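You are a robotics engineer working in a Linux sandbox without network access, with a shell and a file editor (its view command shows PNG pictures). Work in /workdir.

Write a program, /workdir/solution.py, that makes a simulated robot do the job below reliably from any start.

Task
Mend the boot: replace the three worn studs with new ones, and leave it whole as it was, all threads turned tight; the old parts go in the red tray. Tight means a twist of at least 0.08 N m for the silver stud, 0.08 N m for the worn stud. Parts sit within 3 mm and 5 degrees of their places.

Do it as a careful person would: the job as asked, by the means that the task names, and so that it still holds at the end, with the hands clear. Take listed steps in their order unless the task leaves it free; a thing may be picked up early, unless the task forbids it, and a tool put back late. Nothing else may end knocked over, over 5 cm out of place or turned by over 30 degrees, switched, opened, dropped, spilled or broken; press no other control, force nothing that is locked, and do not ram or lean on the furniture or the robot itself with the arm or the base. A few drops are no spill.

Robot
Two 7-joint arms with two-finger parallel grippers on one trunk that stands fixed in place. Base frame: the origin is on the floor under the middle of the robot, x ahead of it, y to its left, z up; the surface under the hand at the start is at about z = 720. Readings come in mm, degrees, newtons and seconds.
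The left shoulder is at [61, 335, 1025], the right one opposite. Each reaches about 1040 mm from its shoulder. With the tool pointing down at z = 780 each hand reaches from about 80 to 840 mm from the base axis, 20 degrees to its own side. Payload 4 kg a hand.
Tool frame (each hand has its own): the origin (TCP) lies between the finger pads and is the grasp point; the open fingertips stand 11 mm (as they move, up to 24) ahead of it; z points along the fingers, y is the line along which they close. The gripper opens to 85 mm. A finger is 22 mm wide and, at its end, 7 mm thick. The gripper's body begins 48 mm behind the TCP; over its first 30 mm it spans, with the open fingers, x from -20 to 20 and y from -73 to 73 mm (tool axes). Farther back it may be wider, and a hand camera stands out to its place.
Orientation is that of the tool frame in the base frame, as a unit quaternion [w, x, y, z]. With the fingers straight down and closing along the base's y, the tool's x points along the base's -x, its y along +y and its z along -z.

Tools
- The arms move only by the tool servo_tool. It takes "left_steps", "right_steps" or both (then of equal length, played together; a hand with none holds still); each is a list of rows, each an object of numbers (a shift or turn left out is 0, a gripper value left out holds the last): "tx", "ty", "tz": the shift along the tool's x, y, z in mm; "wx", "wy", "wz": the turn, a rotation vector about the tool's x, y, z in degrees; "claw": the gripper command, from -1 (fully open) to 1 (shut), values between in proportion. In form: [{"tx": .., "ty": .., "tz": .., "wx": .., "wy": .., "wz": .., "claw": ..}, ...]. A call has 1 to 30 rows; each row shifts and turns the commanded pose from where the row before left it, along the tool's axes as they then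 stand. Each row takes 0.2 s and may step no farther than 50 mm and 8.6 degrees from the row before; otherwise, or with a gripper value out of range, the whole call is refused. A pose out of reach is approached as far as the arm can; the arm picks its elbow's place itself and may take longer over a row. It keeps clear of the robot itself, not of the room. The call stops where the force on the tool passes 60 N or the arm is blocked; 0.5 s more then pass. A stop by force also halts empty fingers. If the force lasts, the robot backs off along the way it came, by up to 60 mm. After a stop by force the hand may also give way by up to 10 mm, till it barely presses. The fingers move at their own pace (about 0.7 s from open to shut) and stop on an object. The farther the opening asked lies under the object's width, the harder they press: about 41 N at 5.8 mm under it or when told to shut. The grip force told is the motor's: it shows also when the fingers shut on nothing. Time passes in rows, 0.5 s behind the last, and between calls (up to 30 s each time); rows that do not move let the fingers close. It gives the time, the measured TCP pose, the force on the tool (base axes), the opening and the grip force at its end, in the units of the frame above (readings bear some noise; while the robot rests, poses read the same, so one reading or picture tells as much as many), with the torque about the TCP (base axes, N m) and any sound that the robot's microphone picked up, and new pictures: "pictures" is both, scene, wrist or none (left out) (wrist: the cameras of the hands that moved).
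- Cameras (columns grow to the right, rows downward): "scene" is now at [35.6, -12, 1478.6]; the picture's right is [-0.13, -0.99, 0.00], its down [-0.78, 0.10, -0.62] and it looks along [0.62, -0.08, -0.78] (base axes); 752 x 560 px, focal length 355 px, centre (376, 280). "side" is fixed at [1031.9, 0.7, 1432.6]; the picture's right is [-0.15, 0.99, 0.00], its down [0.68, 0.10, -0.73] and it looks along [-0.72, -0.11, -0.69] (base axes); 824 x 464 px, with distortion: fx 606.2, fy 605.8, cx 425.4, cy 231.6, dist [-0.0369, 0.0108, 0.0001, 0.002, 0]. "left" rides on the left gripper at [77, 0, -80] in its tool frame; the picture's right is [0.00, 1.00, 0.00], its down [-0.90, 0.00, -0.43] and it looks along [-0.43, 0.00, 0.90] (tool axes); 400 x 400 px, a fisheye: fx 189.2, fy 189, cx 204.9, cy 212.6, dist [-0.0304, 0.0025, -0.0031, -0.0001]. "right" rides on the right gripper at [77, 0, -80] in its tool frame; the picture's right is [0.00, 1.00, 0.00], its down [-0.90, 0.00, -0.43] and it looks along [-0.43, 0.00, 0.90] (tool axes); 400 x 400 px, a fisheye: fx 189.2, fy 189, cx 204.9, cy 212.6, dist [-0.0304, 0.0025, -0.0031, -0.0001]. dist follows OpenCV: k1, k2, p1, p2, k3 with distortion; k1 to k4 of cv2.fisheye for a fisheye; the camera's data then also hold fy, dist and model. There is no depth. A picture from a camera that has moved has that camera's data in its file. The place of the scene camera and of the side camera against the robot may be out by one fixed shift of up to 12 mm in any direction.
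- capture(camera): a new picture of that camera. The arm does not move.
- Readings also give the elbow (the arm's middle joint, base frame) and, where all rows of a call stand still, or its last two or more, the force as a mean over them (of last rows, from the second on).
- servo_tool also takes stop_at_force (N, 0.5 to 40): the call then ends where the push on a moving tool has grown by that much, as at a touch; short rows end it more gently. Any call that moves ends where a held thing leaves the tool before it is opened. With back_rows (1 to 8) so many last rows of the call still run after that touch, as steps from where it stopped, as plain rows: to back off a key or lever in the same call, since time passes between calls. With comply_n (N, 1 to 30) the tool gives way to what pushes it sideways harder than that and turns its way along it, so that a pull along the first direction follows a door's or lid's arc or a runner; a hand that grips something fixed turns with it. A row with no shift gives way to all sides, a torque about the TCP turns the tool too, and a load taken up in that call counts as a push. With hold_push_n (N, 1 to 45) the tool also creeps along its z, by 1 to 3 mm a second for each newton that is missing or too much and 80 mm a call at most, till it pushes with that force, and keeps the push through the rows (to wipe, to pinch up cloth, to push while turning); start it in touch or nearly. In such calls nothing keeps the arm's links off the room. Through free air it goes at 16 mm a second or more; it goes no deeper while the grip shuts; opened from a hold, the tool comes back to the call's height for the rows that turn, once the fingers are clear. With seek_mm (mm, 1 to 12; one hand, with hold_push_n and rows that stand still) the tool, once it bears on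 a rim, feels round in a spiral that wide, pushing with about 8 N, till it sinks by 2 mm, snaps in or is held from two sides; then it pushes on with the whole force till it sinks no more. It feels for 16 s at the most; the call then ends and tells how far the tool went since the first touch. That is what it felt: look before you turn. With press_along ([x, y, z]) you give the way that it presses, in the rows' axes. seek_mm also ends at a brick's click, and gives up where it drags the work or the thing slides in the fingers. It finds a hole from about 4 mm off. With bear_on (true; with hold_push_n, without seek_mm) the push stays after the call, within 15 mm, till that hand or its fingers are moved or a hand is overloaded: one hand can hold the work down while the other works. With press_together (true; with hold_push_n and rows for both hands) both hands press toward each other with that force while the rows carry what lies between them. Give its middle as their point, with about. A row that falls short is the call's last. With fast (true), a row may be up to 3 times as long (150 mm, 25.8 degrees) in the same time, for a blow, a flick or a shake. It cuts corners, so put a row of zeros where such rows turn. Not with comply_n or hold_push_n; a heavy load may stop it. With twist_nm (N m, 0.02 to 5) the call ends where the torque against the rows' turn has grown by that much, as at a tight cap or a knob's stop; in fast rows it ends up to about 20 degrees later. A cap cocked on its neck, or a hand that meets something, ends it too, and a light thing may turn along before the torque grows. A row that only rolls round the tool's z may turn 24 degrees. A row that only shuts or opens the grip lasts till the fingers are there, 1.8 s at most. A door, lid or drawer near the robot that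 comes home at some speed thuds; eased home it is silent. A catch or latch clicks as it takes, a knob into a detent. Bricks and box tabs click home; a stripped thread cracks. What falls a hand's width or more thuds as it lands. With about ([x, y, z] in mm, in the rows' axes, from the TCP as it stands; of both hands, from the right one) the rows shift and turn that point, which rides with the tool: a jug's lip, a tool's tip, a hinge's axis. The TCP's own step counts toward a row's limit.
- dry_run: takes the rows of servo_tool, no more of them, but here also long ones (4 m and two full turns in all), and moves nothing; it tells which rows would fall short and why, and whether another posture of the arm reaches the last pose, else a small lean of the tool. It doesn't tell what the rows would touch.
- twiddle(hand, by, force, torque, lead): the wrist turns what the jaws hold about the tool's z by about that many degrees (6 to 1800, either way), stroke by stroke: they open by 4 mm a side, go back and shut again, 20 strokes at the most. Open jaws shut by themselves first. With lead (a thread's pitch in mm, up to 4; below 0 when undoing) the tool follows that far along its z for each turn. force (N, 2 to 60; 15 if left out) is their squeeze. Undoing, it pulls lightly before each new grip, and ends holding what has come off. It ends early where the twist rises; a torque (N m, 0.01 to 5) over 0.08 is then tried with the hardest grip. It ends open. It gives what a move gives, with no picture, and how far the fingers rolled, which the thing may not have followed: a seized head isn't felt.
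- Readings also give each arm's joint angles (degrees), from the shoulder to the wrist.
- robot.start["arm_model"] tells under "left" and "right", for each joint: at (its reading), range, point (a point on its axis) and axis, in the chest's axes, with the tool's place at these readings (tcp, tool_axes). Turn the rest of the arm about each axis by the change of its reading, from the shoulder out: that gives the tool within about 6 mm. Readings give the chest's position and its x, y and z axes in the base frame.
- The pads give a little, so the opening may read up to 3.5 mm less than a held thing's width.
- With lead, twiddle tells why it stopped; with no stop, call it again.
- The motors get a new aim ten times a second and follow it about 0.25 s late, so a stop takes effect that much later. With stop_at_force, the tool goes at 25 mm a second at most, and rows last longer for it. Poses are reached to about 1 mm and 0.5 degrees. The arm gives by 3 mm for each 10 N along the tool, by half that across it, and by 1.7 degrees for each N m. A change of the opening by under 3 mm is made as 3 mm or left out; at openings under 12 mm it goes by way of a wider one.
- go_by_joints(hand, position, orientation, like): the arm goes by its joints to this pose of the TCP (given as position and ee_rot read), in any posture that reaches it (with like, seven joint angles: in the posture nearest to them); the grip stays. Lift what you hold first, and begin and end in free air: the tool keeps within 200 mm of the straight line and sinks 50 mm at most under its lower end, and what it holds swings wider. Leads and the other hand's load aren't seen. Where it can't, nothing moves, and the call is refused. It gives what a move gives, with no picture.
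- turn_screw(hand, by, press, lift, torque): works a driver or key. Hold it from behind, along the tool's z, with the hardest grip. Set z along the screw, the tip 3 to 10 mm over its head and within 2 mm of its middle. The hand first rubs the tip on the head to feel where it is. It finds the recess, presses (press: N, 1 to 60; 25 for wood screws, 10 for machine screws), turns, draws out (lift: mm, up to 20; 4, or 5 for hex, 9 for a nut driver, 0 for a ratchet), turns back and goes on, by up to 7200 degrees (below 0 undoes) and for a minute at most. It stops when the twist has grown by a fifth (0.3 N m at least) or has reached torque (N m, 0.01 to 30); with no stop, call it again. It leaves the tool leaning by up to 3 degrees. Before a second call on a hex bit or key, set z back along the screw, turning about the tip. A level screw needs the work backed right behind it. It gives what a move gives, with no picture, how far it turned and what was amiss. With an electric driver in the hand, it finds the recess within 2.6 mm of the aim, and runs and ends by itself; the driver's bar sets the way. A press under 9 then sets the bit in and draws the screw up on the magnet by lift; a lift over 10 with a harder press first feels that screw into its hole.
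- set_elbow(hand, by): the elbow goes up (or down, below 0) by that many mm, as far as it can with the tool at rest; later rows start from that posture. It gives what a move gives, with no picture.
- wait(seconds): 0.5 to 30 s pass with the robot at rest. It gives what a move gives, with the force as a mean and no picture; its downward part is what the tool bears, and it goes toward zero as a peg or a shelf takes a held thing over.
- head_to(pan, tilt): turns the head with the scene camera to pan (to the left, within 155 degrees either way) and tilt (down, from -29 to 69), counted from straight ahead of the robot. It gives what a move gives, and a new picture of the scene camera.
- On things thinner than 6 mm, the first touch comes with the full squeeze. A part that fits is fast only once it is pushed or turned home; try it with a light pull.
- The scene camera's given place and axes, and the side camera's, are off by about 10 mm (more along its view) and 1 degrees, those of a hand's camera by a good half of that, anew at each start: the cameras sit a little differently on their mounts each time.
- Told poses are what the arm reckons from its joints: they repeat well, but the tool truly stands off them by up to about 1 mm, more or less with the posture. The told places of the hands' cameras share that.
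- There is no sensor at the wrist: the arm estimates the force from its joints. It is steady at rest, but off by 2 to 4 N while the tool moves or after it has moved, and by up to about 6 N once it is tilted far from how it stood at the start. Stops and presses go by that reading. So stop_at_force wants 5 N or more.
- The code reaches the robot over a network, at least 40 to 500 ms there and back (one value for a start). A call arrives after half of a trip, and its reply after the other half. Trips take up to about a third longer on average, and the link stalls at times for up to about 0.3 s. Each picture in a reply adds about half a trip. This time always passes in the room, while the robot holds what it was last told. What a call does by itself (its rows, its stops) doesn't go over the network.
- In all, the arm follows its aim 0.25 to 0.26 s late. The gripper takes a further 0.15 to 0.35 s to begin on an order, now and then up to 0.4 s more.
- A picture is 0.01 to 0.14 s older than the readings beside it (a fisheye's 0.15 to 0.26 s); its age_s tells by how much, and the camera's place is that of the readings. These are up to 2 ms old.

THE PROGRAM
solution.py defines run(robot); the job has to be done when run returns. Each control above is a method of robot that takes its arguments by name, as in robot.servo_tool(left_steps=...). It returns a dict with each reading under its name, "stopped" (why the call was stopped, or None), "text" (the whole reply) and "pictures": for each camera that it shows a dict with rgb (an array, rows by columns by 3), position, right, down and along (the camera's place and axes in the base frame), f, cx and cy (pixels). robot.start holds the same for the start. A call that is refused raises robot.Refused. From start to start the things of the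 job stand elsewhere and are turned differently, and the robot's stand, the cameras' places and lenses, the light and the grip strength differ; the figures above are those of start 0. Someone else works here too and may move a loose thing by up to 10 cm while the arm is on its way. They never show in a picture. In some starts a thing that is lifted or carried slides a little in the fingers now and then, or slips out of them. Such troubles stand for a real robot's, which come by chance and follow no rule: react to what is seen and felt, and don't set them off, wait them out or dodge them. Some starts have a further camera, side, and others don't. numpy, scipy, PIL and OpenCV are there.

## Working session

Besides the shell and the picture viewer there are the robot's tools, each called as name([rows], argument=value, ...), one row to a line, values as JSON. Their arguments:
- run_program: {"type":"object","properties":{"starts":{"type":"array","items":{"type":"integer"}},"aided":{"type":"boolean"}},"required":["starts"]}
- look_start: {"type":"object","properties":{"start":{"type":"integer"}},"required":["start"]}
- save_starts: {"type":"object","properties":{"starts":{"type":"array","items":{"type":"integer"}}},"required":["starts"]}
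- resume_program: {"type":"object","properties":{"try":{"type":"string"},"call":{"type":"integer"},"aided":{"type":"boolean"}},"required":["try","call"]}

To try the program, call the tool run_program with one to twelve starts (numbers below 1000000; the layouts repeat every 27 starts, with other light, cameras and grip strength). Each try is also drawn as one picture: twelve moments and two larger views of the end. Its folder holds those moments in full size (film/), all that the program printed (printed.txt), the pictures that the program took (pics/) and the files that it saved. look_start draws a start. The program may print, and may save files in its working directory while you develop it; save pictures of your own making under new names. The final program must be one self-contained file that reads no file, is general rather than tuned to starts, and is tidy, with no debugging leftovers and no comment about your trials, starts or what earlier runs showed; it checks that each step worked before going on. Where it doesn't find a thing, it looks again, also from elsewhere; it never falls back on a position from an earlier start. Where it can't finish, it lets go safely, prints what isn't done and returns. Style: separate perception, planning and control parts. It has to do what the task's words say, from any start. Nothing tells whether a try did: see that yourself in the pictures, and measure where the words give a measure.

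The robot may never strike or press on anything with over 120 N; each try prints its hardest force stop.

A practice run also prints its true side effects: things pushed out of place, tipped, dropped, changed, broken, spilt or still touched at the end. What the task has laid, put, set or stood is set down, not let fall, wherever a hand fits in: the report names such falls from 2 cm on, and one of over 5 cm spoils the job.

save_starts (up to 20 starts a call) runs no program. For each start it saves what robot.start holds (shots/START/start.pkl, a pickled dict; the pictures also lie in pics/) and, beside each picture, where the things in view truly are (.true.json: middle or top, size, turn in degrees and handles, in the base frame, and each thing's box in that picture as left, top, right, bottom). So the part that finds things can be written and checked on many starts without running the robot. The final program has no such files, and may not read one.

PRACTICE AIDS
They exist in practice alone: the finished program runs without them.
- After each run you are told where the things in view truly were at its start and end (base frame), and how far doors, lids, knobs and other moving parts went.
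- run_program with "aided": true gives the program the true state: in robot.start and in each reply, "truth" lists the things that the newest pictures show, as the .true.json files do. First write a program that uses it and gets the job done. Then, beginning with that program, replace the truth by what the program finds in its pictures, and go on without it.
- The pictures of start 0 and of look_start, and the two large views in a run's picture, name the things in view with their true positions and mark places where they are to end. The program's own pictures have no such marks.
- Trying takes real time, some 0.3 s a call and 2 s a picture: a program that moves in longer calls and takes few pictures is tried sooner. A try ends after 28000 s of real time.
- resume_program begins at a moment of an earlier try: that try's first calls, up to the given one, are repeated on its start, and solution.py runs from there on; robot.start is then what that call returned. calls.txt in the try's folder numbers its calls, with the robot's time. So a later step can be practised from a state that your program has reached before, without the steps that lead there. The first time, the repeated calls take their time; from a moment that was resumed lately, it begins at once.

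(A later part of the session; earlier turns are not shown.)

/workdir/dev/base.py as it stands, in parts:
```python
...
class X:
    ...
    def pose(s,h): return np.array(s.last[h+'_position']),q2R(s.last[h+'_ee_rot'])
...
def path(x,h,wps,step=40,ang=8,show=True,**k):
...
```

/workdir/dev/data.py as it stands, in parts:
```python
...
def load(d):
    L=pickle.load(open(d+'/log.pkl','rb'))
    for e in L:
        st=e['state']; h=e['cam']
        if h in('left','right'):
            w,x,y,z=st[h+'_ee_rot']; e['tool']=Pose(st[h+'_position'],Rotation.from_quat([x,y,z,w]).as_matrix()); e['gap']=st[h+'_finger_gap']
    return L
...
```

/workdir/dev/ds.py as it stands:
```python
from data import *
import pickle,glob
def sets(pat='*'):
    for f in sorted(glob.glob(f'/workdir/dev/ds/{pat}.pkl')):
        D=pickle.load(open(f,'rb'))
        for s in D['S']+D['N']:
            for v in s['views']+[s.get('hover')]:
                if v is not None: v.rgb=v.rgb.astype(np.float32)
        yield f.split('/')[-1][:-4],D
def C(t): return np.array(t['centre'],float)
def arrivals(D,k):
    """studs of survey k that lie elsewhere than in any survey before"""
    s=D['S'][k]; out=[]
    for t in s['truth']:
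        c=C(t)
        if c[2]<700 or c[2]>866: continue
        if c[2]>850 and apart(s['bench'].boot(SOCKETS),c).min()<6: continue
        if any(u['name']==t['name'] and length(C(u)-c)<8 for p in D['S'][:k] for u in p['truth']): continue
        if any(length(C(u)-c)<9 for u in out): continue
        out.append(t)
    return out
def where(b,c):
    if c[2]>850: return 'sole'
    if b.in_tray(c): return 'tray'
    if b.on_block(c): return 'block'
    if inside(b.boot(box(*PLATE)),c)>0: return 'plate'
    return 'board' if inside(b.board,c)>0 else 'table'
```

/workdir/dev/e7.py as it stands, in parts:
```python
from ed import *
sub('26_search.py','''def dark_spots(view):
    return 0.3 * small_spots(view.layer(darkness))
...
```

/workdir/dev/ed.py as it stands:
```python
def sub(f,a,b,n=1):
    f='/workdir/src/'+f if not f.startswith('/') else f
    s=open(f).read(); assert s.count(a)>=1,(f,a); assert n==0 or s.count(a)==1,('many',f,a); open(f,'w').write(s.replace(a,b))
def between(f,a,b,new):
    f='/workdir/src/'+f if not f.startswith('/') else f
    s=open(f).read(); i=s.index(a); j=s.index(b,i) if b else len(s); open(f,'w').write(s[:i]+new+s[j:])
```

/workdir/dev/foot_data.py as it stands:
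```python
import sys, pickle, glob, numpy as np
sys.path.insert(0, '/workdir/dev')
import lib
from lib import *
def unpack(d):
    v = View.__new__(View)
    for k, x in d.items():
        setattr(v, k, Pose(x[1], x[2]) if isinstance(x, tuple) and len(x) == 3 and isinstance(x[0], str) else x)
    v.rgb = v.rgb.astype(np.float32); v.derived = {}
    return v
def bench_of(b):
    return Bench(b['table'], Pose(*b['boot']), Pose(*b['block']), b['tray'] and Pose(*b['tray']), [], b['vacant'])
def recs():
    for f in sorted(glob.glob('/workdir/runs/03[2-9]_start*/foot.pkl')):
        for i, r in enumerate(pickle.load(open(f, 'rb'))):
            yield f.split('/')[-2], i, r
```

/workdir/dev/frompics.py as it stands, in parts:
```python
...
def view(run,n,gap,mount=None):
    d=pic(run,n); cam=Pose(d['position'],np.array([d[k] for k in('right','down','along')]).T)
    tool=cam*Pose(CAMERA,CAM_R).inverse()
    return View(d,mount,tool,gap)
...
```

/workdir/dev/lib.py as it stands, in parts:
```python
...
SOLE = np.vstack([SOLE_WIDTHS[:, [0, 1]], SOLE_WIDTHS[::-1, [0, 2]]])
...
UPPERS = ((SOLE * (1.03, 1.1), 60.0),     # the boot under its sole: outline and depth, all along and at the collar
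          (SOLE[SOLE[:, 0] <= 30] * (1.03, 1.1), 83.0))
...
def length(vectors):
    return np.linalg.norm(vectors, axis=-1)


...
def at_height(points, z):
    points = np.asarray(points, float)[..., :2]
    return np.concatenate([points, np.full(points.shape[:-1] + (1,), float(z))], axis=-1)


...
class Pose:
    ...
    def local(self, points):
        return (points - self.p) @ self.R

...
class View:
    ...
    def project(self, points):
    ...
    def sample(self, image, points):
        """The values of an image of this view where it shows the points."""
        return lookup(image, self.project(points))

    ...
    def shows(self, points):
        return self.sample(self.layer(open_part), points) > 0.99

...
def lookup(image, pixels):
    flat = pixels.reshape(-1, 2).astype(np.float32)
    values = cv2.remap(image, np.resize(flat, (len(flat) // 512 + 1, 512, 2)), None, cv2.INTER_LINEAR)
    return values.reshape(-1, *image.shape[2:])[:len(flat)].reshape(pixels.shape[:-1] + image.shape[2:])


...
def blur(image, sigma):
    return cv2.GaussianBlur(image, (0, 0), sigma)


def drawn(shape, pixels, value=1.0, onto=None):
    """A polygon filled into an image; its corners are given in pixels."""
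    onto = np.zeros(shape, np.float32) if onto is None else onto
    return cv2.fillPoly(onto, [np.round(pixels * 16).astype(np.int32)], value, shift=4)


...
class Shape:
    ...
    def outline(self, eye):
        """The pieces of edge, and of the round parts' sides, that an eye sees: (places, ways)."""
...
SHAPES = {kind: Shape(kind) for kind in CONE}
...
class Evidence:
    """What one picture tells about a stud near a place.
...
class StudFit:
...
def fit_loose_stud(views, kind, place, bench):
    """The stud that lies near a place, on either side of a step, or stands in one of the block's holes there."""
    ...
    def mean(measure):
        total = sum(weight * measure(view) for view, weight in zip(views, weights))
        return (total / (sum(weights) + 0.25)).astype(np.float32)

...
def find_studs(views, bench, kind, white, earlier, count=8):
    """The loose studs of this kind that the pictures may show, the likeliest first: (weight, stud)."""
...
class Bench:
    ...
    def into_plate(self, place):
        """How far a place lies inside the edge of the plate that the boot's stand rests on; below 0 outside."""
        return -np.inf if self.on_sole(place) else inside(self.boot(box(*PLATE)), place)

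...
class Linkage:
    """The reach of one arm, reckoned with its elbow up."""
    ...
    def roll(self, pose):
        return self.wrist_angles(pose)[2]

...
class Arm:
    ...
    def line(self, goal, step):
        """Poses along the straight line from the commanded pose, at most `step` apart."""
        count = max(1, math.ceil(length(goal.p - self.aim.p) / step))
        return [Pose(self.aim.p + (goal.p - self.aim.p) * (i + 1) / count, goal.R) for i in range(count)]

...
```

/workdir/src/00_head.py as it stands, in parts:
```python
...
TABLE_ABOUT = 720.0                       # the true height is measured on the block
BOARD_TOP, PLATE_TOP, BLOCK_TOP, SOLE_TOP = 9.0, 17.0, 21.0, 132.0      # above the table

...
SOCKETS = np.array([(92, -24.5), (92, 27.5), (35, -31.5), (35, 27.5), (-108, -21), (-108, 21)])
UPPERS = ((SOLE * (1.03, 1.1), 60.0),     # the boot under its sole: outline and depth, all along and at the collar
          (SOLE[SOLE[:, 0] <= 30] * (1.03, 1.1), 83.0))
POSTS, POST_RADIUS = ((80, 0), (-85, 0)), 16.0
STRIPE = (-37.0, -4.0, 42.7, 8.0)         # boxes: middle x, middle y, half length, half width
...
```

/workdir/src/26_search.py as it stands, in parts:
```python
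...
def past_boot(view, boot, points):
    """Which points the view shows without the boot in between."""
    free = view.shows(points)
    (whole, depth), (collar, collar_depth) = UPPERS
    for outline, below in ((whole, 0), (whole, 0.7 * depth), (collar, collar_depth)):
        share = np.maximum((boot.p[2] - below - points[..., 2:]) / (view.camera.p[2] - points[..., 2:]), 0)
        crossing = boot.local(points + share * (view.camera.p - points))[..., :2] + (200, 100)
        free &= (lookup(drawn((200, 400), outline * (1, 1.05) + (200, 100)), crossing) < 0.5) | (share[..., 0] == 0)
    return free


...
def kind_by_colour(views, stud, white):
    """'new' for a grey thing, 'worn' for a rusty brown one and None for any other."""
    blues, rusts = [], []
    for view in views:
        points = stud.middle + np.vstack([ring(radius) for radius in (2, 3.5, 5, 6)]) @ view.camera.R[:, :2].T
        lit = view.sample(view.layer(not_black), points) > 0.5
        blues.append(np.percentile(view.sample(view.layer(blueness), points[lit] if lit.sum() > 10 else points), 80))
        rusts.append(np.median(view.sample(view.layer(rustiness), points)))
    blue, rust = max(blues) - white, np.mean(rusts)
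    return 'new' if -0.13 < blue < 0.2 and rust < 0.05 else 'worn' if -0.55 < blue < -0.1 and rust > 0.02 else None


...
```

```bash
cd /workdir/dev && timeout 500 python t_kind2.py
```

```text
('far', 'silv', 'block') 19 blue [-0.04 -0.04 -0.    0.03  0.04] rust [-0.007 -0.002  0.011  0.016  0.016]
('far', 'silv', 'board') 270 blue [-0.07 -0.01  0.03  0.06  0.08] rust [-0.017 -0.009  0.     0.014  0.026]
('far', 'silv', 'plate') 3 blue [0.03 0.03 0.04 0.05 0.05] rust [-0.03  -0.03  -0.029 -0.001  0.002]
('far', 'silv', 'sole') 428 blue [-0.02 -0.    0.03  0.05  0.08] rust [-0.018 -0.014 -0.007  0.002  0.011]
('far', 'silv', 'table') 46 blue [-0.06 -0.05  0.02  0.04  0.04] rust [-0.009 -0.008  0.     0.01   0.011]
('far', 'silv', 'tray') 1 blue [0.02 0.02 0.02 0.02 0.02] rust [0.001 0.001 0.001 0.001 0.001]
('far', 'worn', 'board') 44 blue [-0.48 -0.46 -0.36 -0.18 -0.16] rust [0.031 0.041 0.066 0.106 0.117]
('far', 'worn', 'sole') 297 blue [-0.36 -0.34 -0.28 -0.2  -0.11] rust [0.034 0.04  0.051 0.067 0.096]
('far', 'worn', 'table') 10 blue [-0.33 -0.33 -0.29 -0.25 -0.23] rust [0.059 0.062 0.077 0.079 0.08 ]
('far', 'worn', 'tray') 31 blue [-0.4  -0.35 -0.29 -0.2  -0.2 ] rust [0.012 0.013 0.026 0.063 0.065]
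('near', 'new', 'block') 7 blue [0.03 0.03 0.04 0.06 0.06] rust [-0.001 -0.     0.005  0.011  0.012]
('near', 'new', 'board') 11 blue [0.01 0.01 0.05 0.08 0.09] rust [-0.01  -0.008  0.005  0.019  0.022]
('near', 'new', 'sole') 52 blue [-0.03  0.01  0.05  0.08  0.08] rust [-0.013 -0.009 -0.001  0.009  0.011]
('near', 'new', 'table') 1 blue [0.06 0.06 0.06 0.06 0.06] rust [-0.004 -0.004 -0.004 -0.004 -0.004]
('near', 'worn', 'board') 18 blue [-0.44 -0.43 -0.29 -0.2  -0.2 ] rust [0.044 0.044 0.078 0.115 0.115]
('near', 'worn', 'plate') 1 blue [-0.34 -0.34 -0.34 -0.34 -0.34] rust [0.076 0.076 0.076 0.076 0.076]
('near', 'worn', 'sole') 5 blue [-0.33 -0.32 -0.29 -0.22 -0.21] rust [0.038 0.04  0.085 0.087 0.087]
('near', 'worn', 'table') 14 blue [-0.4  -0.39 -0.35 -0.24 -0.17] rust [0.044 0.057 0.078 0.086 0.087]
('near', 'worn', 'tray') 3 blue [-0.38 -0.38 -0.38 -0.37 -0.37] rust [0.076 0.076 0.082 0.088 0.088]
```

```bash
cd /workdir && python - <<'E'
import sys; sys.path.insert(0,'dev')
from ed import *
sub('26_search.py',"""    return 'new' if -0.13 < blue < 0.2 and rust < 0.05 else 'worn' if -0.55 < blue < -0.1 and rust > 0.02 else None
""","""    return 'new' if -0.13 < blue < 0.2 and rust < 0.05 else 'worn' if -0.55 < blue < 0.2 and rust > 0.02 else None
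""")
E
./build.sh lib; cat > dev/t_onplate.py <<'E'
from foot_data import *
rows = []
for name, i, r in recs():
    b = bench_of(r['bench'])
    for n in r['near'][:1]:
        c = np.array(n['true']['centre'], float)
        if b.into_plate(c) < -3 or not n['views']: continue
        vs = [unpack(v) for v in n['views']]
        st = fit_loose_stud(vs, r['kind'], n['place'], b)
        print(name, i, r['kind'], len(vs), b.boot.local(c).round(), 'z', c[2] - b.table, n['true']['tilt'], (st.middle - c).round(1), round(st.tilt), round(st.score, 2), kind_by_colour(vs, st, n['white']))
        tiles = []
        for v in (vs + vs)[:3]:
            px = v.project(c).round().astype(int)
            H = 30
            im = np.pad(v.rgb, ((H,H),(H,H),(0,0)))[px[1]:px[1]+2*H, px[0]:px[0]+2*H]
            im = cv2.resize((255 * (im / 255) ** 0.6), None, fx=4, fy=4, interpolation=cv2.INTER_CUBIC)
            ev = Evidence(v, r['kind'], c, b)
            bm = np.pad(ev.body, H)[px[1]:px[1]+2*H, px[0]:px[0]+2*H]
            bm = cv2.resize(np.dstack([(bm + .5) * 230] * 3), None, fx=4, fy=4, interpolation=cv2.INTER_CUBIC)
            pl, _ = SHAPES[r['kind']].outline(st.pose.local(v.camera.p))
            for q in (v.project(st.pose(pl)) - px + H + .5) * 4:
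                cv2.circle(bm, tuple(q.round().astype(int).tolist()), 1, (255, 0, 0), -1)
            tiles += [im, bm]
        rows.append(np.hstack(tiles))
cv2.imwrite('/workdir/m1.png', np.vstack(rows[:5]).clip(0,255).astype(np.uint8)[..., ::-1])
cv2.imwrite('/workdir/m2.png', np.vstack(rows[5:10]).clip(0,255).astype(np.uint8)[..., ::-1])
E
cd dev && python t_onplate.py
```

```text
032_start0 3 new 3 [-86. -32. -99.] z 32.90000000000009 35 [ 1.7  0.4 -3.2] 32 1.97 new
032_start19 2 worn 3 [-100.  -33. -100.] z 31.579499813184157 180 [ 2.7  1.7 -4.5] 33 1.99 worn
032_start22 0 new 2 [-76. -40. -99.] z 33.17166582123468 35 [ 3.6  1.2 -5.2] 180 2.11 new
032_start34 0 new 3 [-67. -36. -99.] z 32.536606045822055 111 [-2.   0.6 -3.6] 40 1.74 new
032_start34 2 new 3 [  92.  -30. -100.] z 31.536606045822055 91 [-0.3  0.4 -3.5] 0 1.9 new
032_start34 3 new 2 [ -76.  -31. -100.] z 31.536606045822055 91 [ 3.1  3.6 -5.8] 88 2.05 new
032_start49 1 new 3 [-50. -34. -99.] z 33.07136709877318 35 [ 1.9 -0.5 -3.5] 31 1.49 new
032_start49 4 new 3 [  60.  -41. -100.] z 32.07136709877318 111 [ 0.   1.4 -4.1] 180 1.85 new
032_start7 2 worn 3 [  84.  -34. -100.] z 32.1362859220626 180 [ 3.2  1.7 -6.1] 0 2.09 worn
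032_start7 3 worn 3 [ -24.  -40. -100.] z 32.1362859220626 180 [ 1.8 -0.2 -4.3] 33 1.88 worn
```

```bash
cd /workdir && python - <<'E'
import sys; sys.path.insert(0,'dev')
from ed import *
sub('00_head.py',"BOARD_TOP, PLATE_TOP, BLOCK_TOP, SOLE_TOP = 9.0, 17.0, 21.0, 132.0","BOARD_TOP, BLOCK_TOP, PLATE_TOP, SOLE_TOP = 9.0, 21.0, 23.0, 132.0")
E
./build.sh lib; cd dev && python t_onplate.py
```

```text
032_start0 3 new 3 [-86. -32. -99.] z 32.90000000000009 35 [-0.7  0.5 -0.3] 33 2.24 new
032_start19 2 worn 3 [-100.  -33. -100.] z 31.579499813184157 180 [-0.2  1.4 -0.5] 34 2.13 worn
032_start22 0 new 2 [-76. -40. -99.] z 33.17166582123468 35 [1.3 0.9 0.8] 0 2.29 new
032_start34 0 new 3 [-67. -36. -99.] z 32.536606045822055 111 [-1.5  0.9 -0.6] 110 2.12 new
032_start34 2 new 3 [  92.  -30. -100.] z 31.536606045822055 91 [-1.8  0.3 -0.1] 87 2.1 new
032_start34 3 new 2 [ -76.  -31. -100.] z 31.536606045822055 91 [-1.3  2.1 -0.4] 90 2.12 new
032_start49 1 new 3 [-50. -34. -99.] z 33.07136709877318 35 [-0.2 -0.8 -0.2] 36 1.95 new
032_start49 4 new 3 [  60.  -41. -100.] z 32.07136709877318 111 [-0.4  0.2 -0.6] 111 2.11 new
032_start7 2 worn 3 [  84.  -34. -100.] z 32.1362859220626 180 [ 0.6  0.1 -0.1] 180 2.15 worn
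032_start7 3 worn 3 [ -24.  -40. -100.] z 32.1362859220626 180 [-0.1  0.3 -0.1] 180 2.02 worn
```

View /workdir/m1.png

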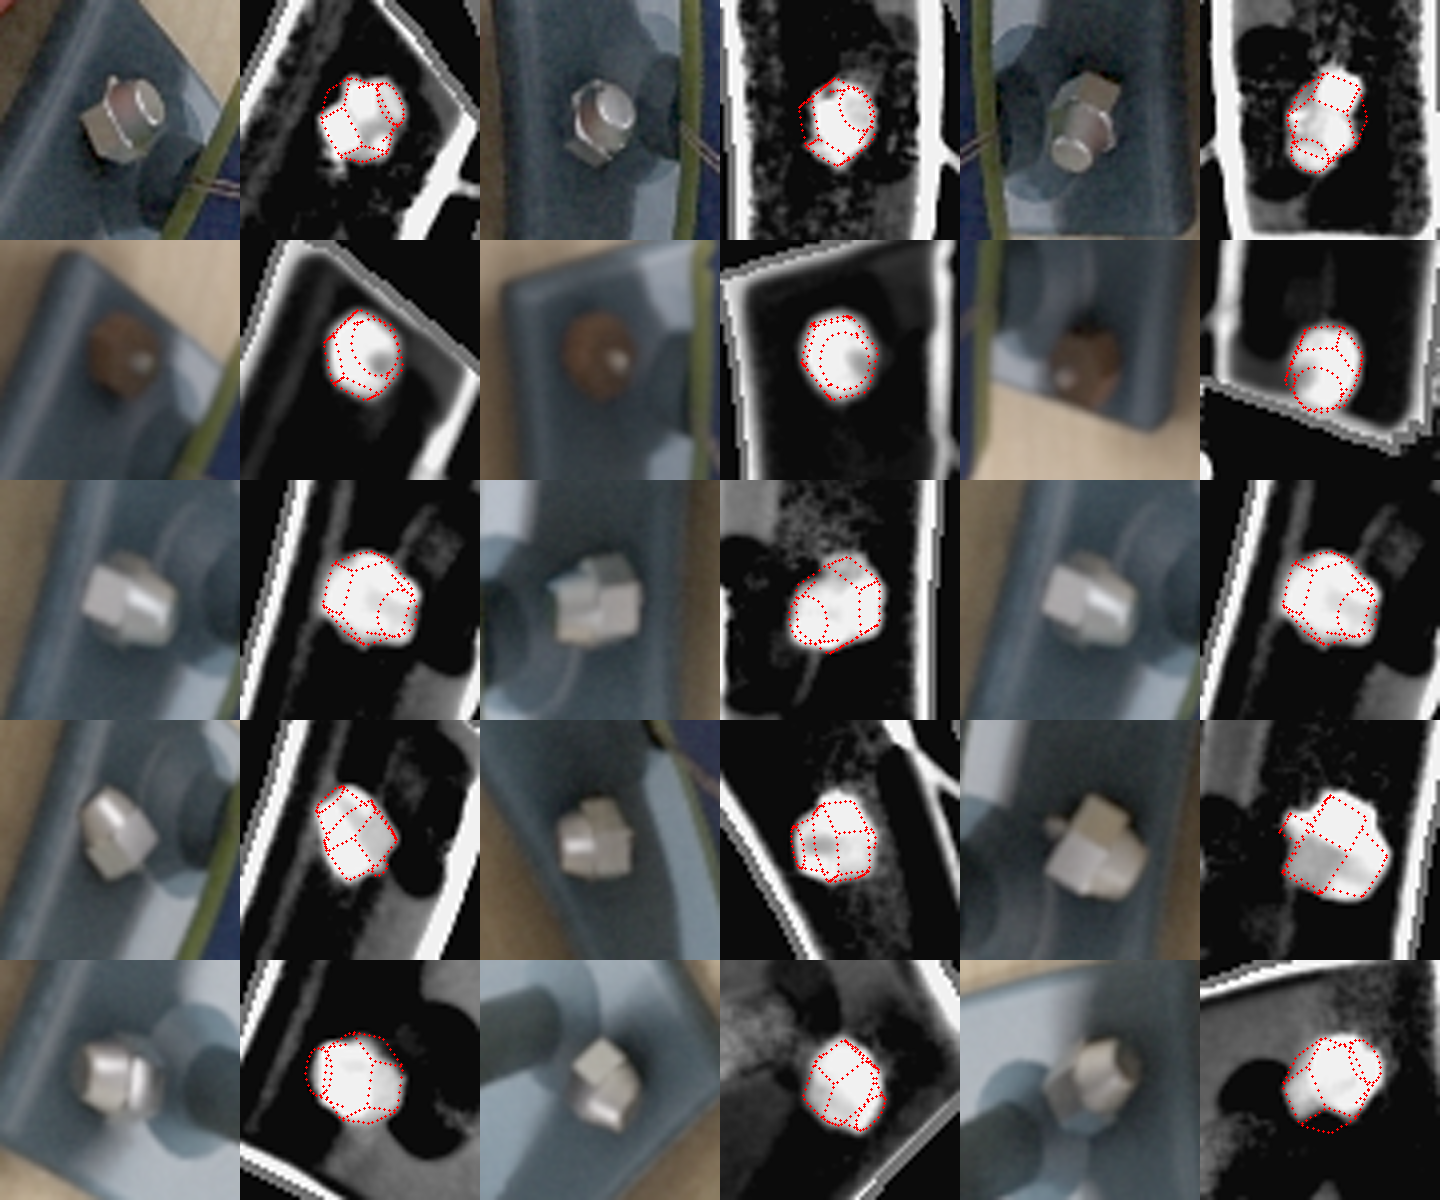

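```bash
cd /workdir && cat dev/t_foot.py; cat > dev/t_onplate2.py <<'E'
from foot_data import *
LK={'right':Linkage((61,-335,1025)),'left':Linkage((61,335,1025))}
for name, i, r in recs():
    b = bench_of(r['bench'])
    for n in r['near'][:1]:
        c = np.array(n['true']['centre'], float)
        if not n['views']: continue
        vs = [unpack(v) for v in n['views']]
        first = [unpack(v) for v in r['first']]; views = [unpack(v) for v in r['views']]
        cands = find_studs(views, b, r['kind'], r['white'], first)
        rank = [(k, round(p[0], 2)) for k, p in enumerate(cands) if length(p[1].middle - np.array(r['true']['centre'])) < 12]
        st = fit_loose_stud(vs, r['kind'], n['place'], b)
        plans = {a[0] + pl.__name__[5]: p and round(p[0], 1) for a, l in LK.items() for pl in (plan_pick, plan_reaching_in) for p in [pl(l, b, st, [])]}
        print(name, i, r['kind'], b.boot.local(c).round()[:2], n['true']['tilt'], rank[:1], round(length(st.middle - c), 1), round(st.tilt), round(st.score, 2), kind_by_colour(vs, st, n['white']), {k: v for k, v in plans.items() if v}, flush=True)
E
cd dev && timeout 570 python t_onplate2.py
```

```text
from synth import *
import time,sys
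from multiprocessing import Pool
def one(a):
    n,x,y=a
    bench,S=layout(n); bench.loose=[]; out=''
    for h in (0,45,90,135):
        st=mk(bench,bench.boot((x,y))[:2],bench.boot.yaw+h); best=None
        for k,lk in LK.items():
            if lk.strain([bench.block.p])>REACH+50: continue
            t0=time.process_time(); b=plan_reaching_in(lk,bench,st,[]); T=time.process_time()-t0
            if b and (best is None or b[0]<best[0]): best=(b[0]+2*(k=='left'),k[0],round(angle_between(b[1].z,-UP)))
        out+=f' {best[1]}{best[0]:.0f}/{best[2]}' if best else ' X'
    v=poses_round(LK['right'],Room(bench,st.middle),st.middle,36,(-100,0,100),offsets=SLANTED)
    return f'{n} ({x},{y}){out} v{[round(length(p(CAMERA)-st.middle)) for p in v]} t{T:.1f}'
if __name__=='__main__':
    jobs=[(n,x,y) for n in (0,4,7,15,22) for x,y in ((95,-62),(20,-62),(-90,-62),(98,-25),(30,-35),(-84,-42),(-20,-30),(131,-10))]
    with Pool(2) as p:
        for r in p.imap(one,jobs): print(r,flush=True)
032_start0 0 new [ -9. -60.] 92 [(0, np.float64(0.41))] 2.2 88 1.29 new {'rp': np.float64(11.1), 'rr': np.float64(10.9), 'lp': np.float64(11.1), 'lr': np.float64(10.8)}
032_start0 1 new [ 95. -62.] 91 [(0, np.float64(0.51))] 1.6 90 1.4 new {'rr': np.float64(9.8), 'lp': np.float64(12.9), 'lr': np.float64(10.4)}
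032_start0 2 new [-13. -63.] 91 [(0, np.float64(0.44))] 1.2 91 1.39 new {'rp': np.float64(10.0), 'rr': np.float64(11.3), 'lp': np.float64(10.0), 'lr': np.float64(10.9)}
032_start0 3 new [-86. -32.] 35 [(0, np.float64(0.52))] 0.9 33 2.24 new {}
032_start0 4 new [ -7. -66.] 35 [(1, np.float64(0.47))] 1.6 32 1.62 new {'rp': np.float64(10.3), 'rr': np.float64(10.1), 'lp': np.float64(10.3), 'lr': np.float64(10.0)}
032_start19 0 worn [  3. -85.] 180 [(0, np.float64(0.5))] 1.2 180 2.0 worn {'rp': np.float64(7.1), 'rr': np.float64(8.2), 'lp': np.float64(7.1), 'lr': np.float64(8.2)}
032_start19 1 worn [ 63. -63.] 129 [(0, np.float64(0.35))] 2.7 35 1.83 worn {'rr': np.float64(10.8), 'lp': np.float64(14.3), 'lr': np.float64(11.5)}
032_start19 2 worn [-100.  -33.] 180 [(0, np.float64(0.84))] 1.5 34 2.13 worn {}
032_start19 3 worn [  2. -85.] 180 [(1, np.float64(0.5))] 1.8 180 2.01 worn {'rp': np.float64(7.3), 'rr': np.float64(8.5), 'lp': np.float64(7.4), 'lr': np.float64(8.0)}
032_start19 4 worn [108. -72.] 91 [(1, np.float64(0.35))] 1.6 93 1.57 worn {'rp': np.float64(13.7), 'rr': np.float64(9.0), 'lp': np.float64(8.8), 'lr': np.float64(9.2)}
032_start22 0 new [-76. -40.] 35 [(0, np.float64(0.26))] 1.8 0 2.29 new {}
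032_start22 1 new [ 11. -64.] 82 [(0, np.float64(0.32))] 3.7 0 1.21 new {'lp': np.float64(17.7)}
032_start22 2 new [  8. -79.] 91 [] 7.0 41 1.06 new {'rp': np.float64(20.7), 'rr': np.float64(19.0), 'lp': np.float64(18.6), 'lr': np.float64(19.2)}
032_start3 0 new [ 13. -64.] 91 [(1, np.float64(0.31))] 1.6 90 1.27 new {}
032_start3 1 new [ 41. -67.] 91 [(0, np.float64(0.35))] 1.8 91 1.45 new {'rp': np.float64(9.5)}
032_start3 2 new [ 35. -66.] 91 [(0, np.float64(0.46))] 1.3 90 1.37 new {'rp': np.float64(10.5)}
032_start3 3 new [-100.  -69.] 91 [(0, np.float64(0.45))] 1.4 91 1.45 new {'rp': np.float64(12.5)}
032_start34 0 new [-67. -36.] 111 [(1, np.float64(0.34))] 1.9 110 2.12 new {}
032_start34 1 new [-36. -60.] 97 [(0, np.float64(0.52))] 2.2 94 1.45 new {'rr': np.float64(11.8), 'lp': np.float64(13.7), 'lr': np.float64(10.8)}
032_start34 2 new [ 92. -30.] 91 [(1, np.float64(0.36))] 1.8 87 2.1 new {'rr': np.float64(8.7)}
032_start34 3 new [-76. -31.] 91 [(0, np.float64(0.47))] 2.5 90 2.12 new {}
032_start49 0 new [-24. -69.] 35 [(0, np.float64(0.43))] 0.7 33 1.56 new {'rp': np.float64(14.2), 'rr': np.float64(18.4), 'lp': np.float64(14.7), 'lr': np.float64(19.0)}
032_start49 1 new [-50. -34.] 35 [(2, np.float64(0.07))] 0.9 36 1.95 new {}
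032_start49 2 new [ 82. -64.] 91 [(0, np.float64(0.31))] 0.7 89 1.61 new {'rr': np.float64(12.5), 'lp': np.float64(16.1)}
```

```bash
cd /workdir/dev && cat > t_collar.py <<'E'
from foot_data import *
tiles = []
for name, i, r in recs():
    if (name, i) in (('032_start0', 3), ('032_start49', 1)):
        b = bench_of(r['bench'])
        for d in r['near'][0]['views']:
            v = unpack(d)
            im = cv2.resize((255 * (v.rgb / 255) ** 0.6), None, fx=1.6, fy=1.6, interpolation=cv2.INTER_CUBIC)
            for (outline, depth), col in zip(UPPERS, ((255, 0, 0), (255, 255, 0))):
                o = np.vstack([np.linspace(a, c, 8) for a, c in zip(outline, np.roll(outline, 1, axis=0))])
                for q in (v.project(b.boot(at_height(o, -depth))) + .5) * 1.6:
                    cv2.circle(im, tuple(q.round().astype(int).tolist()), 1, col, -1)
            tiles.append(im)
            print(b.boot.local(v.camera.p).round())
cv2.imwrite('/workdir/m1.png', np.vstack([np.hstack(tiles[:3]), np.hstack(tiles[3:6])]).clip(0,255).astype(np.uint8)[..., ::-1])
E
python t_collar.py
```

```text
[ -42. -166.   37.]
[-139. -163.   37.]
[ -60. -157.   37.]
[  -8. -158.   19.]
[-137. -129.   19.]
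[ -18. -136.   18.]
```

View /workdir/m1.png

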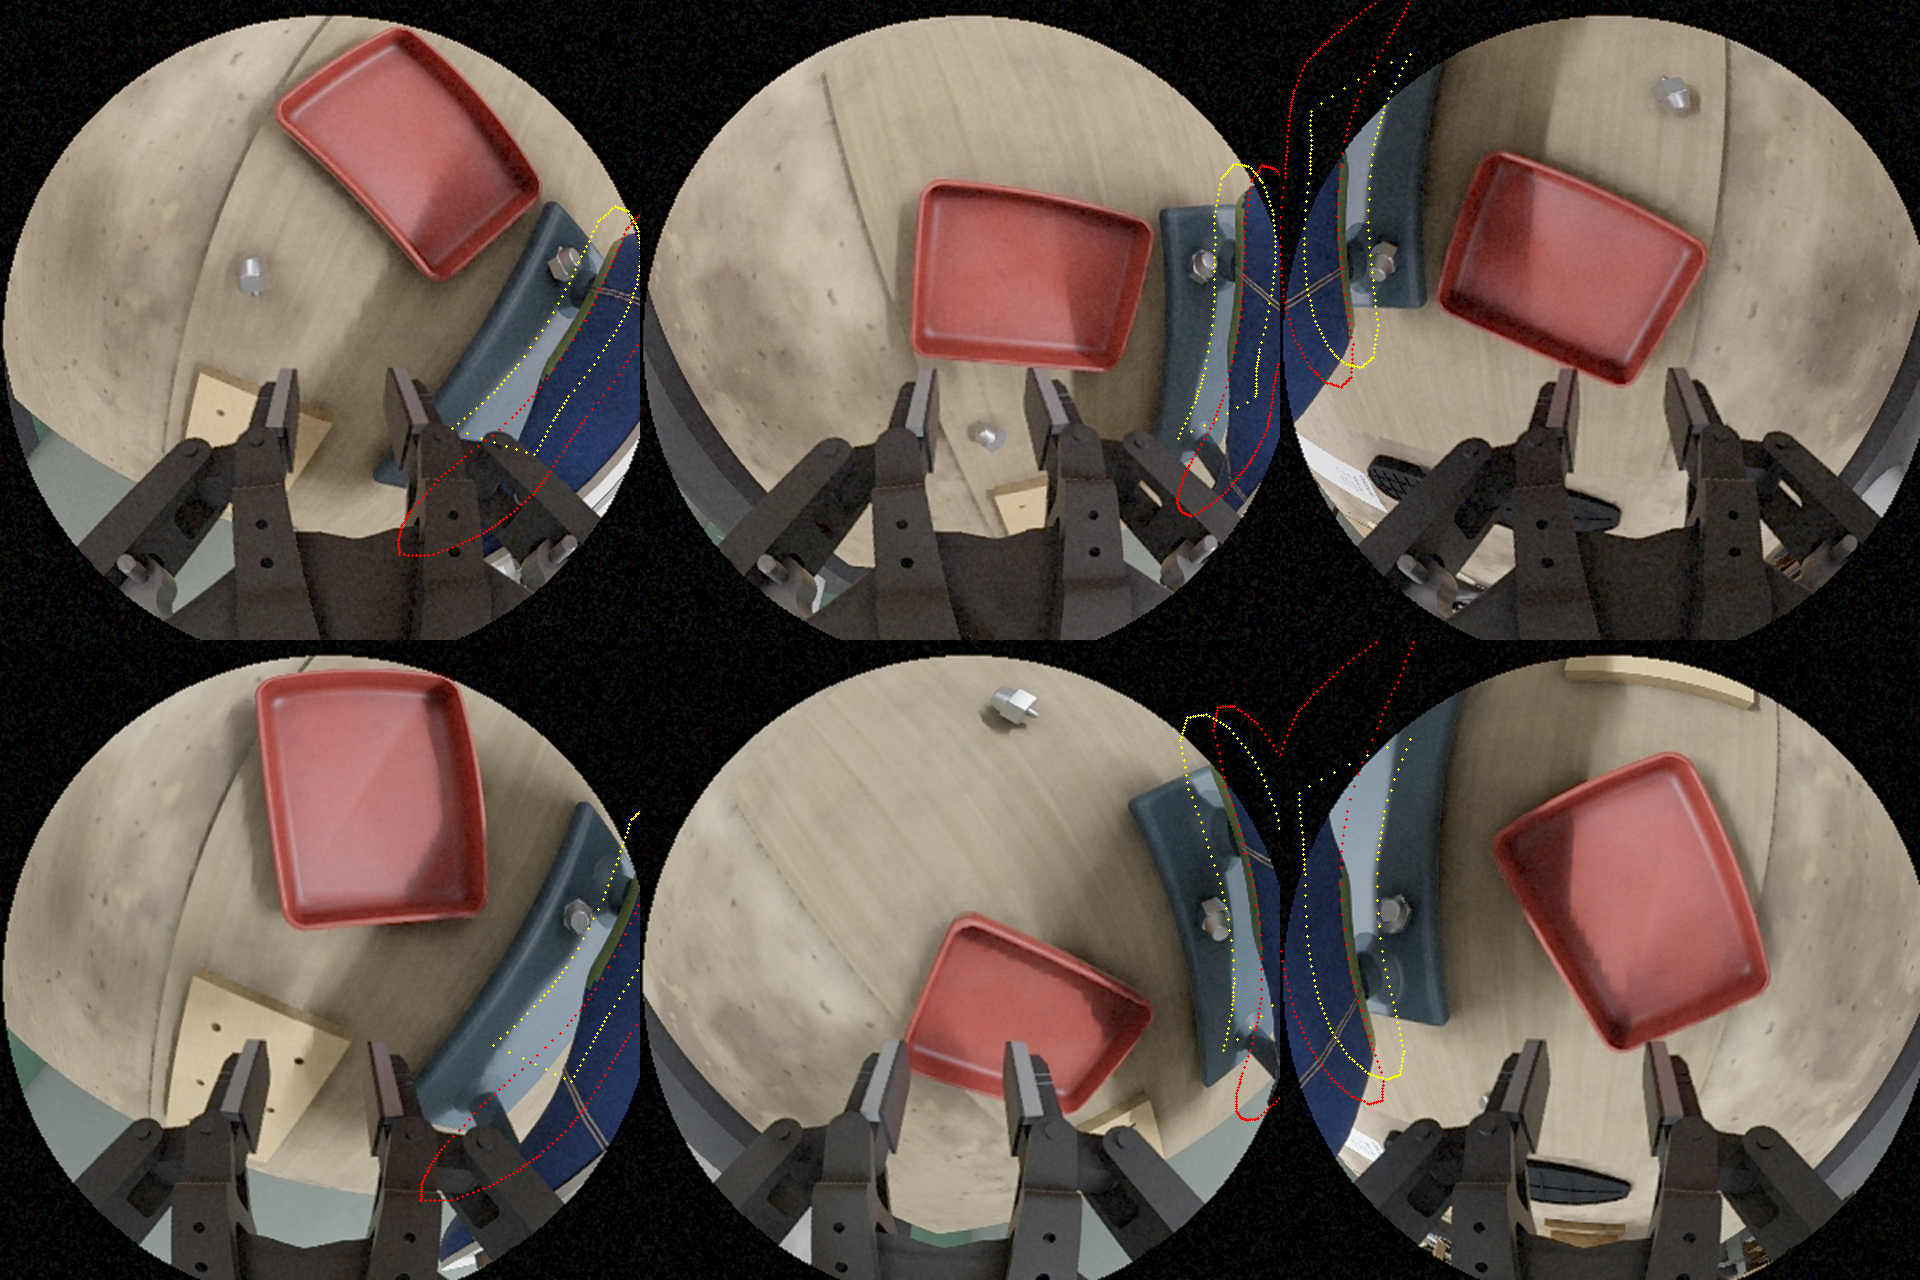

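```bash
cd /workdir/dev && cat > t_carve.py <<'E'
from foot_data import *
xs, ys, zs = np.arange(-150, 151, 5.), np.arange(-60, 61, 2.), np.arange(-108, -19, 2.)
P = np.stack(np.meshgrid(xs, ys, zs, indexing='ij'), -1)
free = np.zeros(P.shape[:3]); olive = np.zeros(P.shape[:3]); tot = np.zeros(P.shape[:3])
sole = drawn((200, 400), SOLE * (1.06, 1.25) + (200, 100))
seen = set()
for name, i, r in recs():
    b = bench_of(r['bench'])
    ds = [d for n in r['near'] for d in n['views'] + ([n['hover']] if 'hover' in n else [])] + (r['views'] if i == 0 else [])
    for d in ds:
        v = unpack(d)
        L = np.log(blur(v.rgb, 0.6) + 4)
        bg, gr = L[..., 2] - L[..., 1], L[..., 1] - L[..., 0]
        w = r['white']
        lum = v.rgb.mean(2)
        navy = (bg - w / 2 > 0.42)
        ol = (bg - w / 2 < -0.35) & (gr - w / 2 > -0.06)
        isfree = cv2.erode((~navy & ~ol & (lum > 14)).astype(np.float32), np.ones((3, 3)))
        W = b.boot(P)
        cam = b.boot.local(v.camera.p)
        share = (0 - P[..., 2:]) / (cam[2] - P[..., 2:] + 1e-6)
        ok = v.shows(W)
        if cam[2] > 0:
            for dz in (0, -12):
                share = (dz - P[..., 2:]) / (cam[2] - P[..., 2:] + 1e-6)
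                ok &= lookup(sole, (P + share * (cam - P))[..., :2] + (200, 100)) < 0.5
        free += ok * (v.sample(isfree, W) > 0.9); tot += ok
        olive += ok * (v.sample(ol.astype(np.float32), W) > 0.5)
np.savez('carve.npz', free=free, tot=tot, olive=olive)
E
python t_carve.py && cat > t_carve2.py <<'E'
import numpy as np, cv2
d = np.load('carve.npz'); free, tot, olive = d['free'], d['tot'], d['olive']
xs, ys, zs = np.arange(-150, 151, 5.), np.arange(-60, 61, 2.), np.arange(-108, -19, 2.)
tiles = []
for x in (-135, -120, -100, -80, -60, -40, -20, 0, 20, 50, 80, 110):
    i = int(np.flatnonzero(xs == x)[0])
    f = (free[i] / (tot[i] + 1)).T[::-1]; o = (olive[i] / (tot[i] + 1)).T[::-1]
    im = np.dstack([np.clip(f / 0.25, 0, 1) * 255] * 3); im[..., 0] *= 1 - np.clip(o * 2.5, 0, 1); im[..., 1] = np.maximum(im[..., 1], np.clip(o * 2.5, 0, 1) * 255)
    im = cv2.resize(im.astype(np.uint8), None, fx=7, fy=7, interpolation=cv2.INTER_NEAREST)
    for y in range(-60, 61, 20): cv2.line(im, (int((y + 61) * 3.5), 0), (int((y + 61) * 3.5), 400), (0, 0, 255), 1)
    for z in range(-100, -19, 20): cv2.line(im, (0, int((-19 - z) * 3.5)), (500, int((-19 - z) * 3.5)), (0, 0, 255), 1)
    cv2.putText(im, f'x={x}', (5, 20), 0, 0.7, (255, 0, 0), 2)
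    tiles.append(np.pad(im, ((3, 3), (3, 3), (0, 0))))
cv2.imwrite('/workdir/m1.png', np.vstack([np.hstack(tiles[i:i + 4]) for i in (0, 4, 8)]))
E
python t_carve2.py
```

```text
(no output)
```

View /workdir/m1.png

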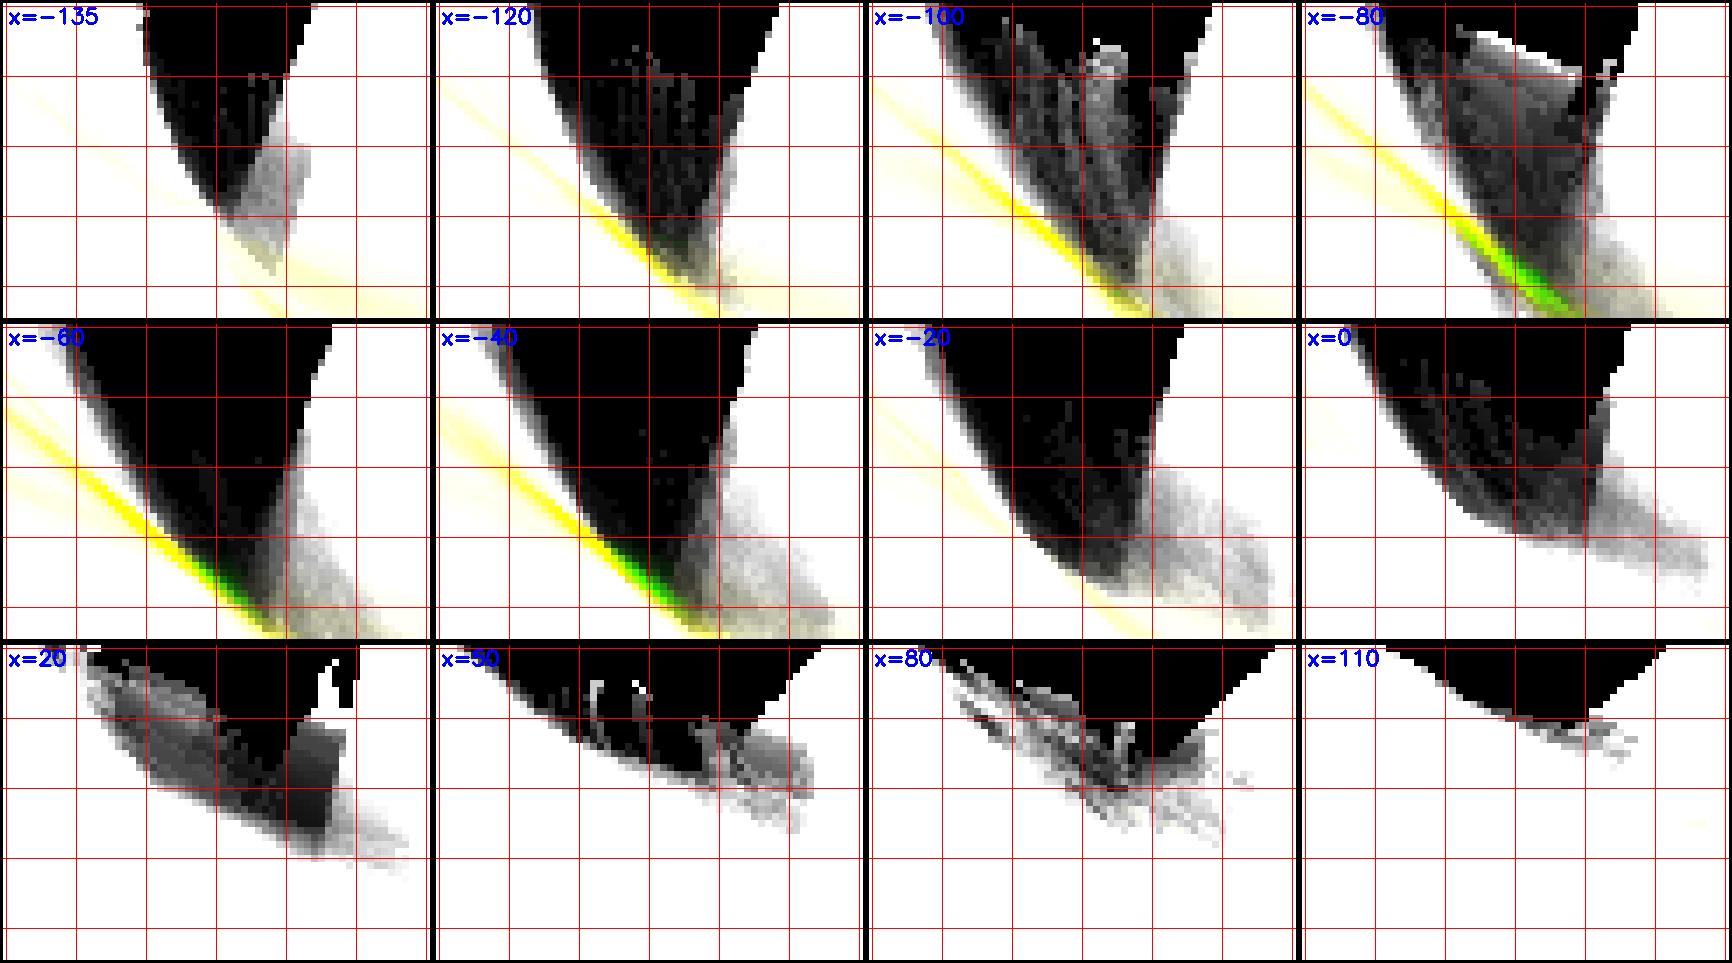

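```bash
cd /workdir && python - <<'E'
import sys; sys.path.insert(0,'dev')
from ed import *
between('00_head.py',"UPPERS = (","POSTS, POST_RADIUS","""UPPERS = ((SOLE * (1.03, 1.1), 40.0),     # the boot narrows under its sole, down to the collar: outline, depth
          (SOLE * (1.0, 0.9), 58.0),
          (SOLE[SOLE[:, 0] <= 0] * (0.97, 0.72), 83.0))
""")
sub('26_search.py',"""    (whole, depth), (collar, collar_depth) = UPPERS
    for outline, below in ((whole, 0), (whole, 0.7 * depth), (collar, collar_depth)):
        share = np.maximum((boot.p[2] - below - points[..., 2:]) / (view.camera.p[2] - points[..., 2:]), 0)
""","""    for outline, depth in ((UPPERS[0][0], 0), *UPPERS):
        share = np.maximum((boot.p[2] - depth - points[..., 2:]) / (view.camera.p[2] - points[..., 2:]), 0)
""")
E
./build.sh lib; cd dev; sed -i 's/p and round(p\[0\], 1)/p and round(float(p[0]), 1)/; s/round(p\[0\], 2)/round(float(p[0]), 2)/' t_onplate2.py; timeout 575 python t_onplate2.py
```

```text
032_start0 0 new [ -9. -60.] 92 [(0, 0.41)] 2.2 88 1.29 new {'rp': 11.1, 'rr': 10.9, 'lp': 11.1, 'lr': 10.8}
032_start0 1 new [ 95. -62.] 91 [(0, 0.51)] 1.6 90 1.4 new {'rr': 9.8, 'lp': 12.9, 'lr': 10.4}
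032_start0 2 new [-13. -63.] 91 [(0, 0.44)] 1.2 91 1.39 new {'rp': 10.0, 'rr': 11.3, 'lp': 10.0, 'lr': 10.9}
032_start0 3 new [-86. -32.] 35 [(0, 0.32)] 0.9 33 2.24 new {'rr': 19.0, 'lr': 18.7}
032_start0 4 new [ -7. -66.] 35 [(0, 0.47)] 1.6 32 1.62 new {'rp': 10.3, 'rr': 10.1, 'lp': 10.3, 'lr': 10.0}
032_start19 0 worn [  3. -85.] 180 [(0, 0.5)] 1.2 180 2.0 worn {'rp': 7.1, 'rr': 8.2, 'lp': 7.1, 'lr': 8.2}
032_start19 1 worn [ 63. -63.] 129 [(0, 0.35)] 2.7 35 1.83 worn {'rr': 10.8, 'lp': 14.3, 'lr': 11.5}
032_start19 2 worn [-100.  -33.] 180 [(0, 0.75)] 1.5 34 2.13 worn {'rr': 10.1, 'lr': 9.9}
032_start19 3 worn [  2. -85.] 180 [(1, 0.5)] 1.8 180 2.01 worn {'rp': 7.3, 'rr': 8.5, 'lp': 7.4, 'lr': 8.0}
032_start19 4 worn [108. -72.] 91 [(1, 0.35)] 1.6 93 1.57 worn {'rp': 13.7, 'rr': 9.0, 'lp': 8.8, 'lr': 9.2}
032_start22 0 new [-76. -40.] 35 [(2, 0.18)] 1.8 0 2.29 new {'rr': 9.1, 'lr': 9.4}
032_start22 1 new [ 11. -64.] 82 [(0, 0.32)] 3.7 0 1.21 new {'lp': 17.7}
032_start22 2 new [  8. -79.] 91 [] 7.0 41 1.06 new {'rp': 20.7, 'rr': 19.0, 'lp': 18.6, 'lr': 19.2}
032_start3 0 new [ 13. -64.] 91 [(1, 0.31)] 1.6 90 1.27 new {}
032_start3 1 new [ 41. -67.] 91 [(0, 0.35)] 1.8 91 1.45 new {'rp': 9.5}
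032_start3 2 new [ 35. -66.] 91 [(0, 0.46)] 1.3 90 1.37 new {'rp': 10.5}
032_start3 3 new [-100.  -69.] 91 [(0, 0.45)] 1.4 91 1.45 new {'rp': 12.5}
032_start34 0 new [-67. -36.] 111 [(1, 0.32)] 1.9 110 2.12 new {'rr': 14.0, 'lr': 14.5}
032_start34 1 new [-36. -60.] 97 [(0, 0.52)] 2.2 94 1.45 new {'rr': 11.8, 'lp': 13.7, 'lr': 10.8}
032_start34 2 new [ 92. -30.] 91 [(1, 0.36)] 1.8 87 2.1 new {'rr': 8.7}
032_start34 3 new [-76. -31.] 91 [(1, 0.29)] 2.5 90 2.12 new {'rr': 11.4, 'lr': 11.3}
032_start49 0 new [-24. -69.] 35 [(0, 0.43)] 0.7 33 1.56 new {'rp': 14.2, 'rr': 18.4, 'lp': 14.7, 'lr': 19.0}
032_start49 1 new [-50. -34.] 35 [(0, 0.41)] 0.9 36 1.95 new {'rr': 17.9, 'lr': 18.5}
032_start49 2 new [ 82. -64.] 91 [(0, 0.32)] 0.7 89 1.61 new {'rr': 12.5, 'lp': 16.1}
032_start49 3 new [ 22. -69.] 91 [(0, 0.46)] 1.3 90 1.66 new {'rp': 16.2, 'rr': 10.5, 'lp': 10.2}
```

```bash
cd /workdir/dev && cat > t_c2.py <<'E'
from foot_data import *
tiles = []
for name, i, r in recs():
    if (name, i) in (('032_start22', 1), ('032_start22', 2), ('032_start3', 0), ('032_start3', 3)):
        b = bench_of(r['bench']); n = r['near'][0]
        c = np.array(n['true']['centre'], float)
        print(name, i, b.boot.p.round(), round(b.boot.yaw), b.boot.local(np.array(r['true']['centre'])).round(), b.boot.local(c).round(), b.boot.local(n['place']).round(), [(u['name'][:4], b.boot.local(np.array(u['centre'])).round()[:2].tolist()) for u in r['truth'] if u['centre'][2] < 800][-4:])
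        row = []
        for d in (n['views'] + n['views'])[:3] + [n.get('hover', n['views'][0])]:
            v = unpack(d); px = v.project(c).round().astype(int); H = 60
            im = np.pad(v.rgb, ((H,H),(H,H),(0,0)))[px[1]:px[1]+2*H, px[0]:px[0]+2*H]
            row.append(cv2.resize((255 * (im / 255) ** 0.6), None, fx=3, fy=3, interpolation=cv2.INTER_CUBIC))
        tiles.append(np.hstack(row))
cv2.imwrite('/workdir/m1.png', np.vstack(tiles).clip(0,255).astype(np.uint8)[..., ::-1])
E
python t_c2.py
```

```text
032_start22 1 [ 668. -215.  852.] -89 [  11.  -64. -114.] [  11.  -64. -114.] [  13.  -60. -113.] [('silv', [11.0, -64.0]), ('silv', [182.0, 42.0]), ('silv', [130.0, 85.0]), ('stud', [-0.0, -53.0])]
032_start22 2 [ 668. -216.  852.] -89 [  -9.  -65. -113.] [   8.  -79. -115.] [  -9.  -65. -113.] [('silv', [8.0, -79.0]), ('silv', [181.0, 42.0]), ('silv', [130.0, 85.0]), ('stud', [-1.0, -53.0])]
032_start3 0 [ 583. -435.  853.] 90 [  13.  -64. -116.] [  13.  -64. -116.] [  12.  -62. -112.] [('silv', [87.0, 128.0]), ('silv', [248.0, -63.0]), ('silv', [13.0, -64.0]), ('stud', [-0.0, -52.0])]
032_start3 3 [ 583. -436.  853.] 90 [-100.  -69. -116.] [-100.  -69. -116.] [-100.  -68. -115.] [('silv', [88.0, 128.0]), ('silv', [249.0, -63.0]), ('silv', [-100.0, -69.0]), ('stud', [1.0, -52.0])]
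```

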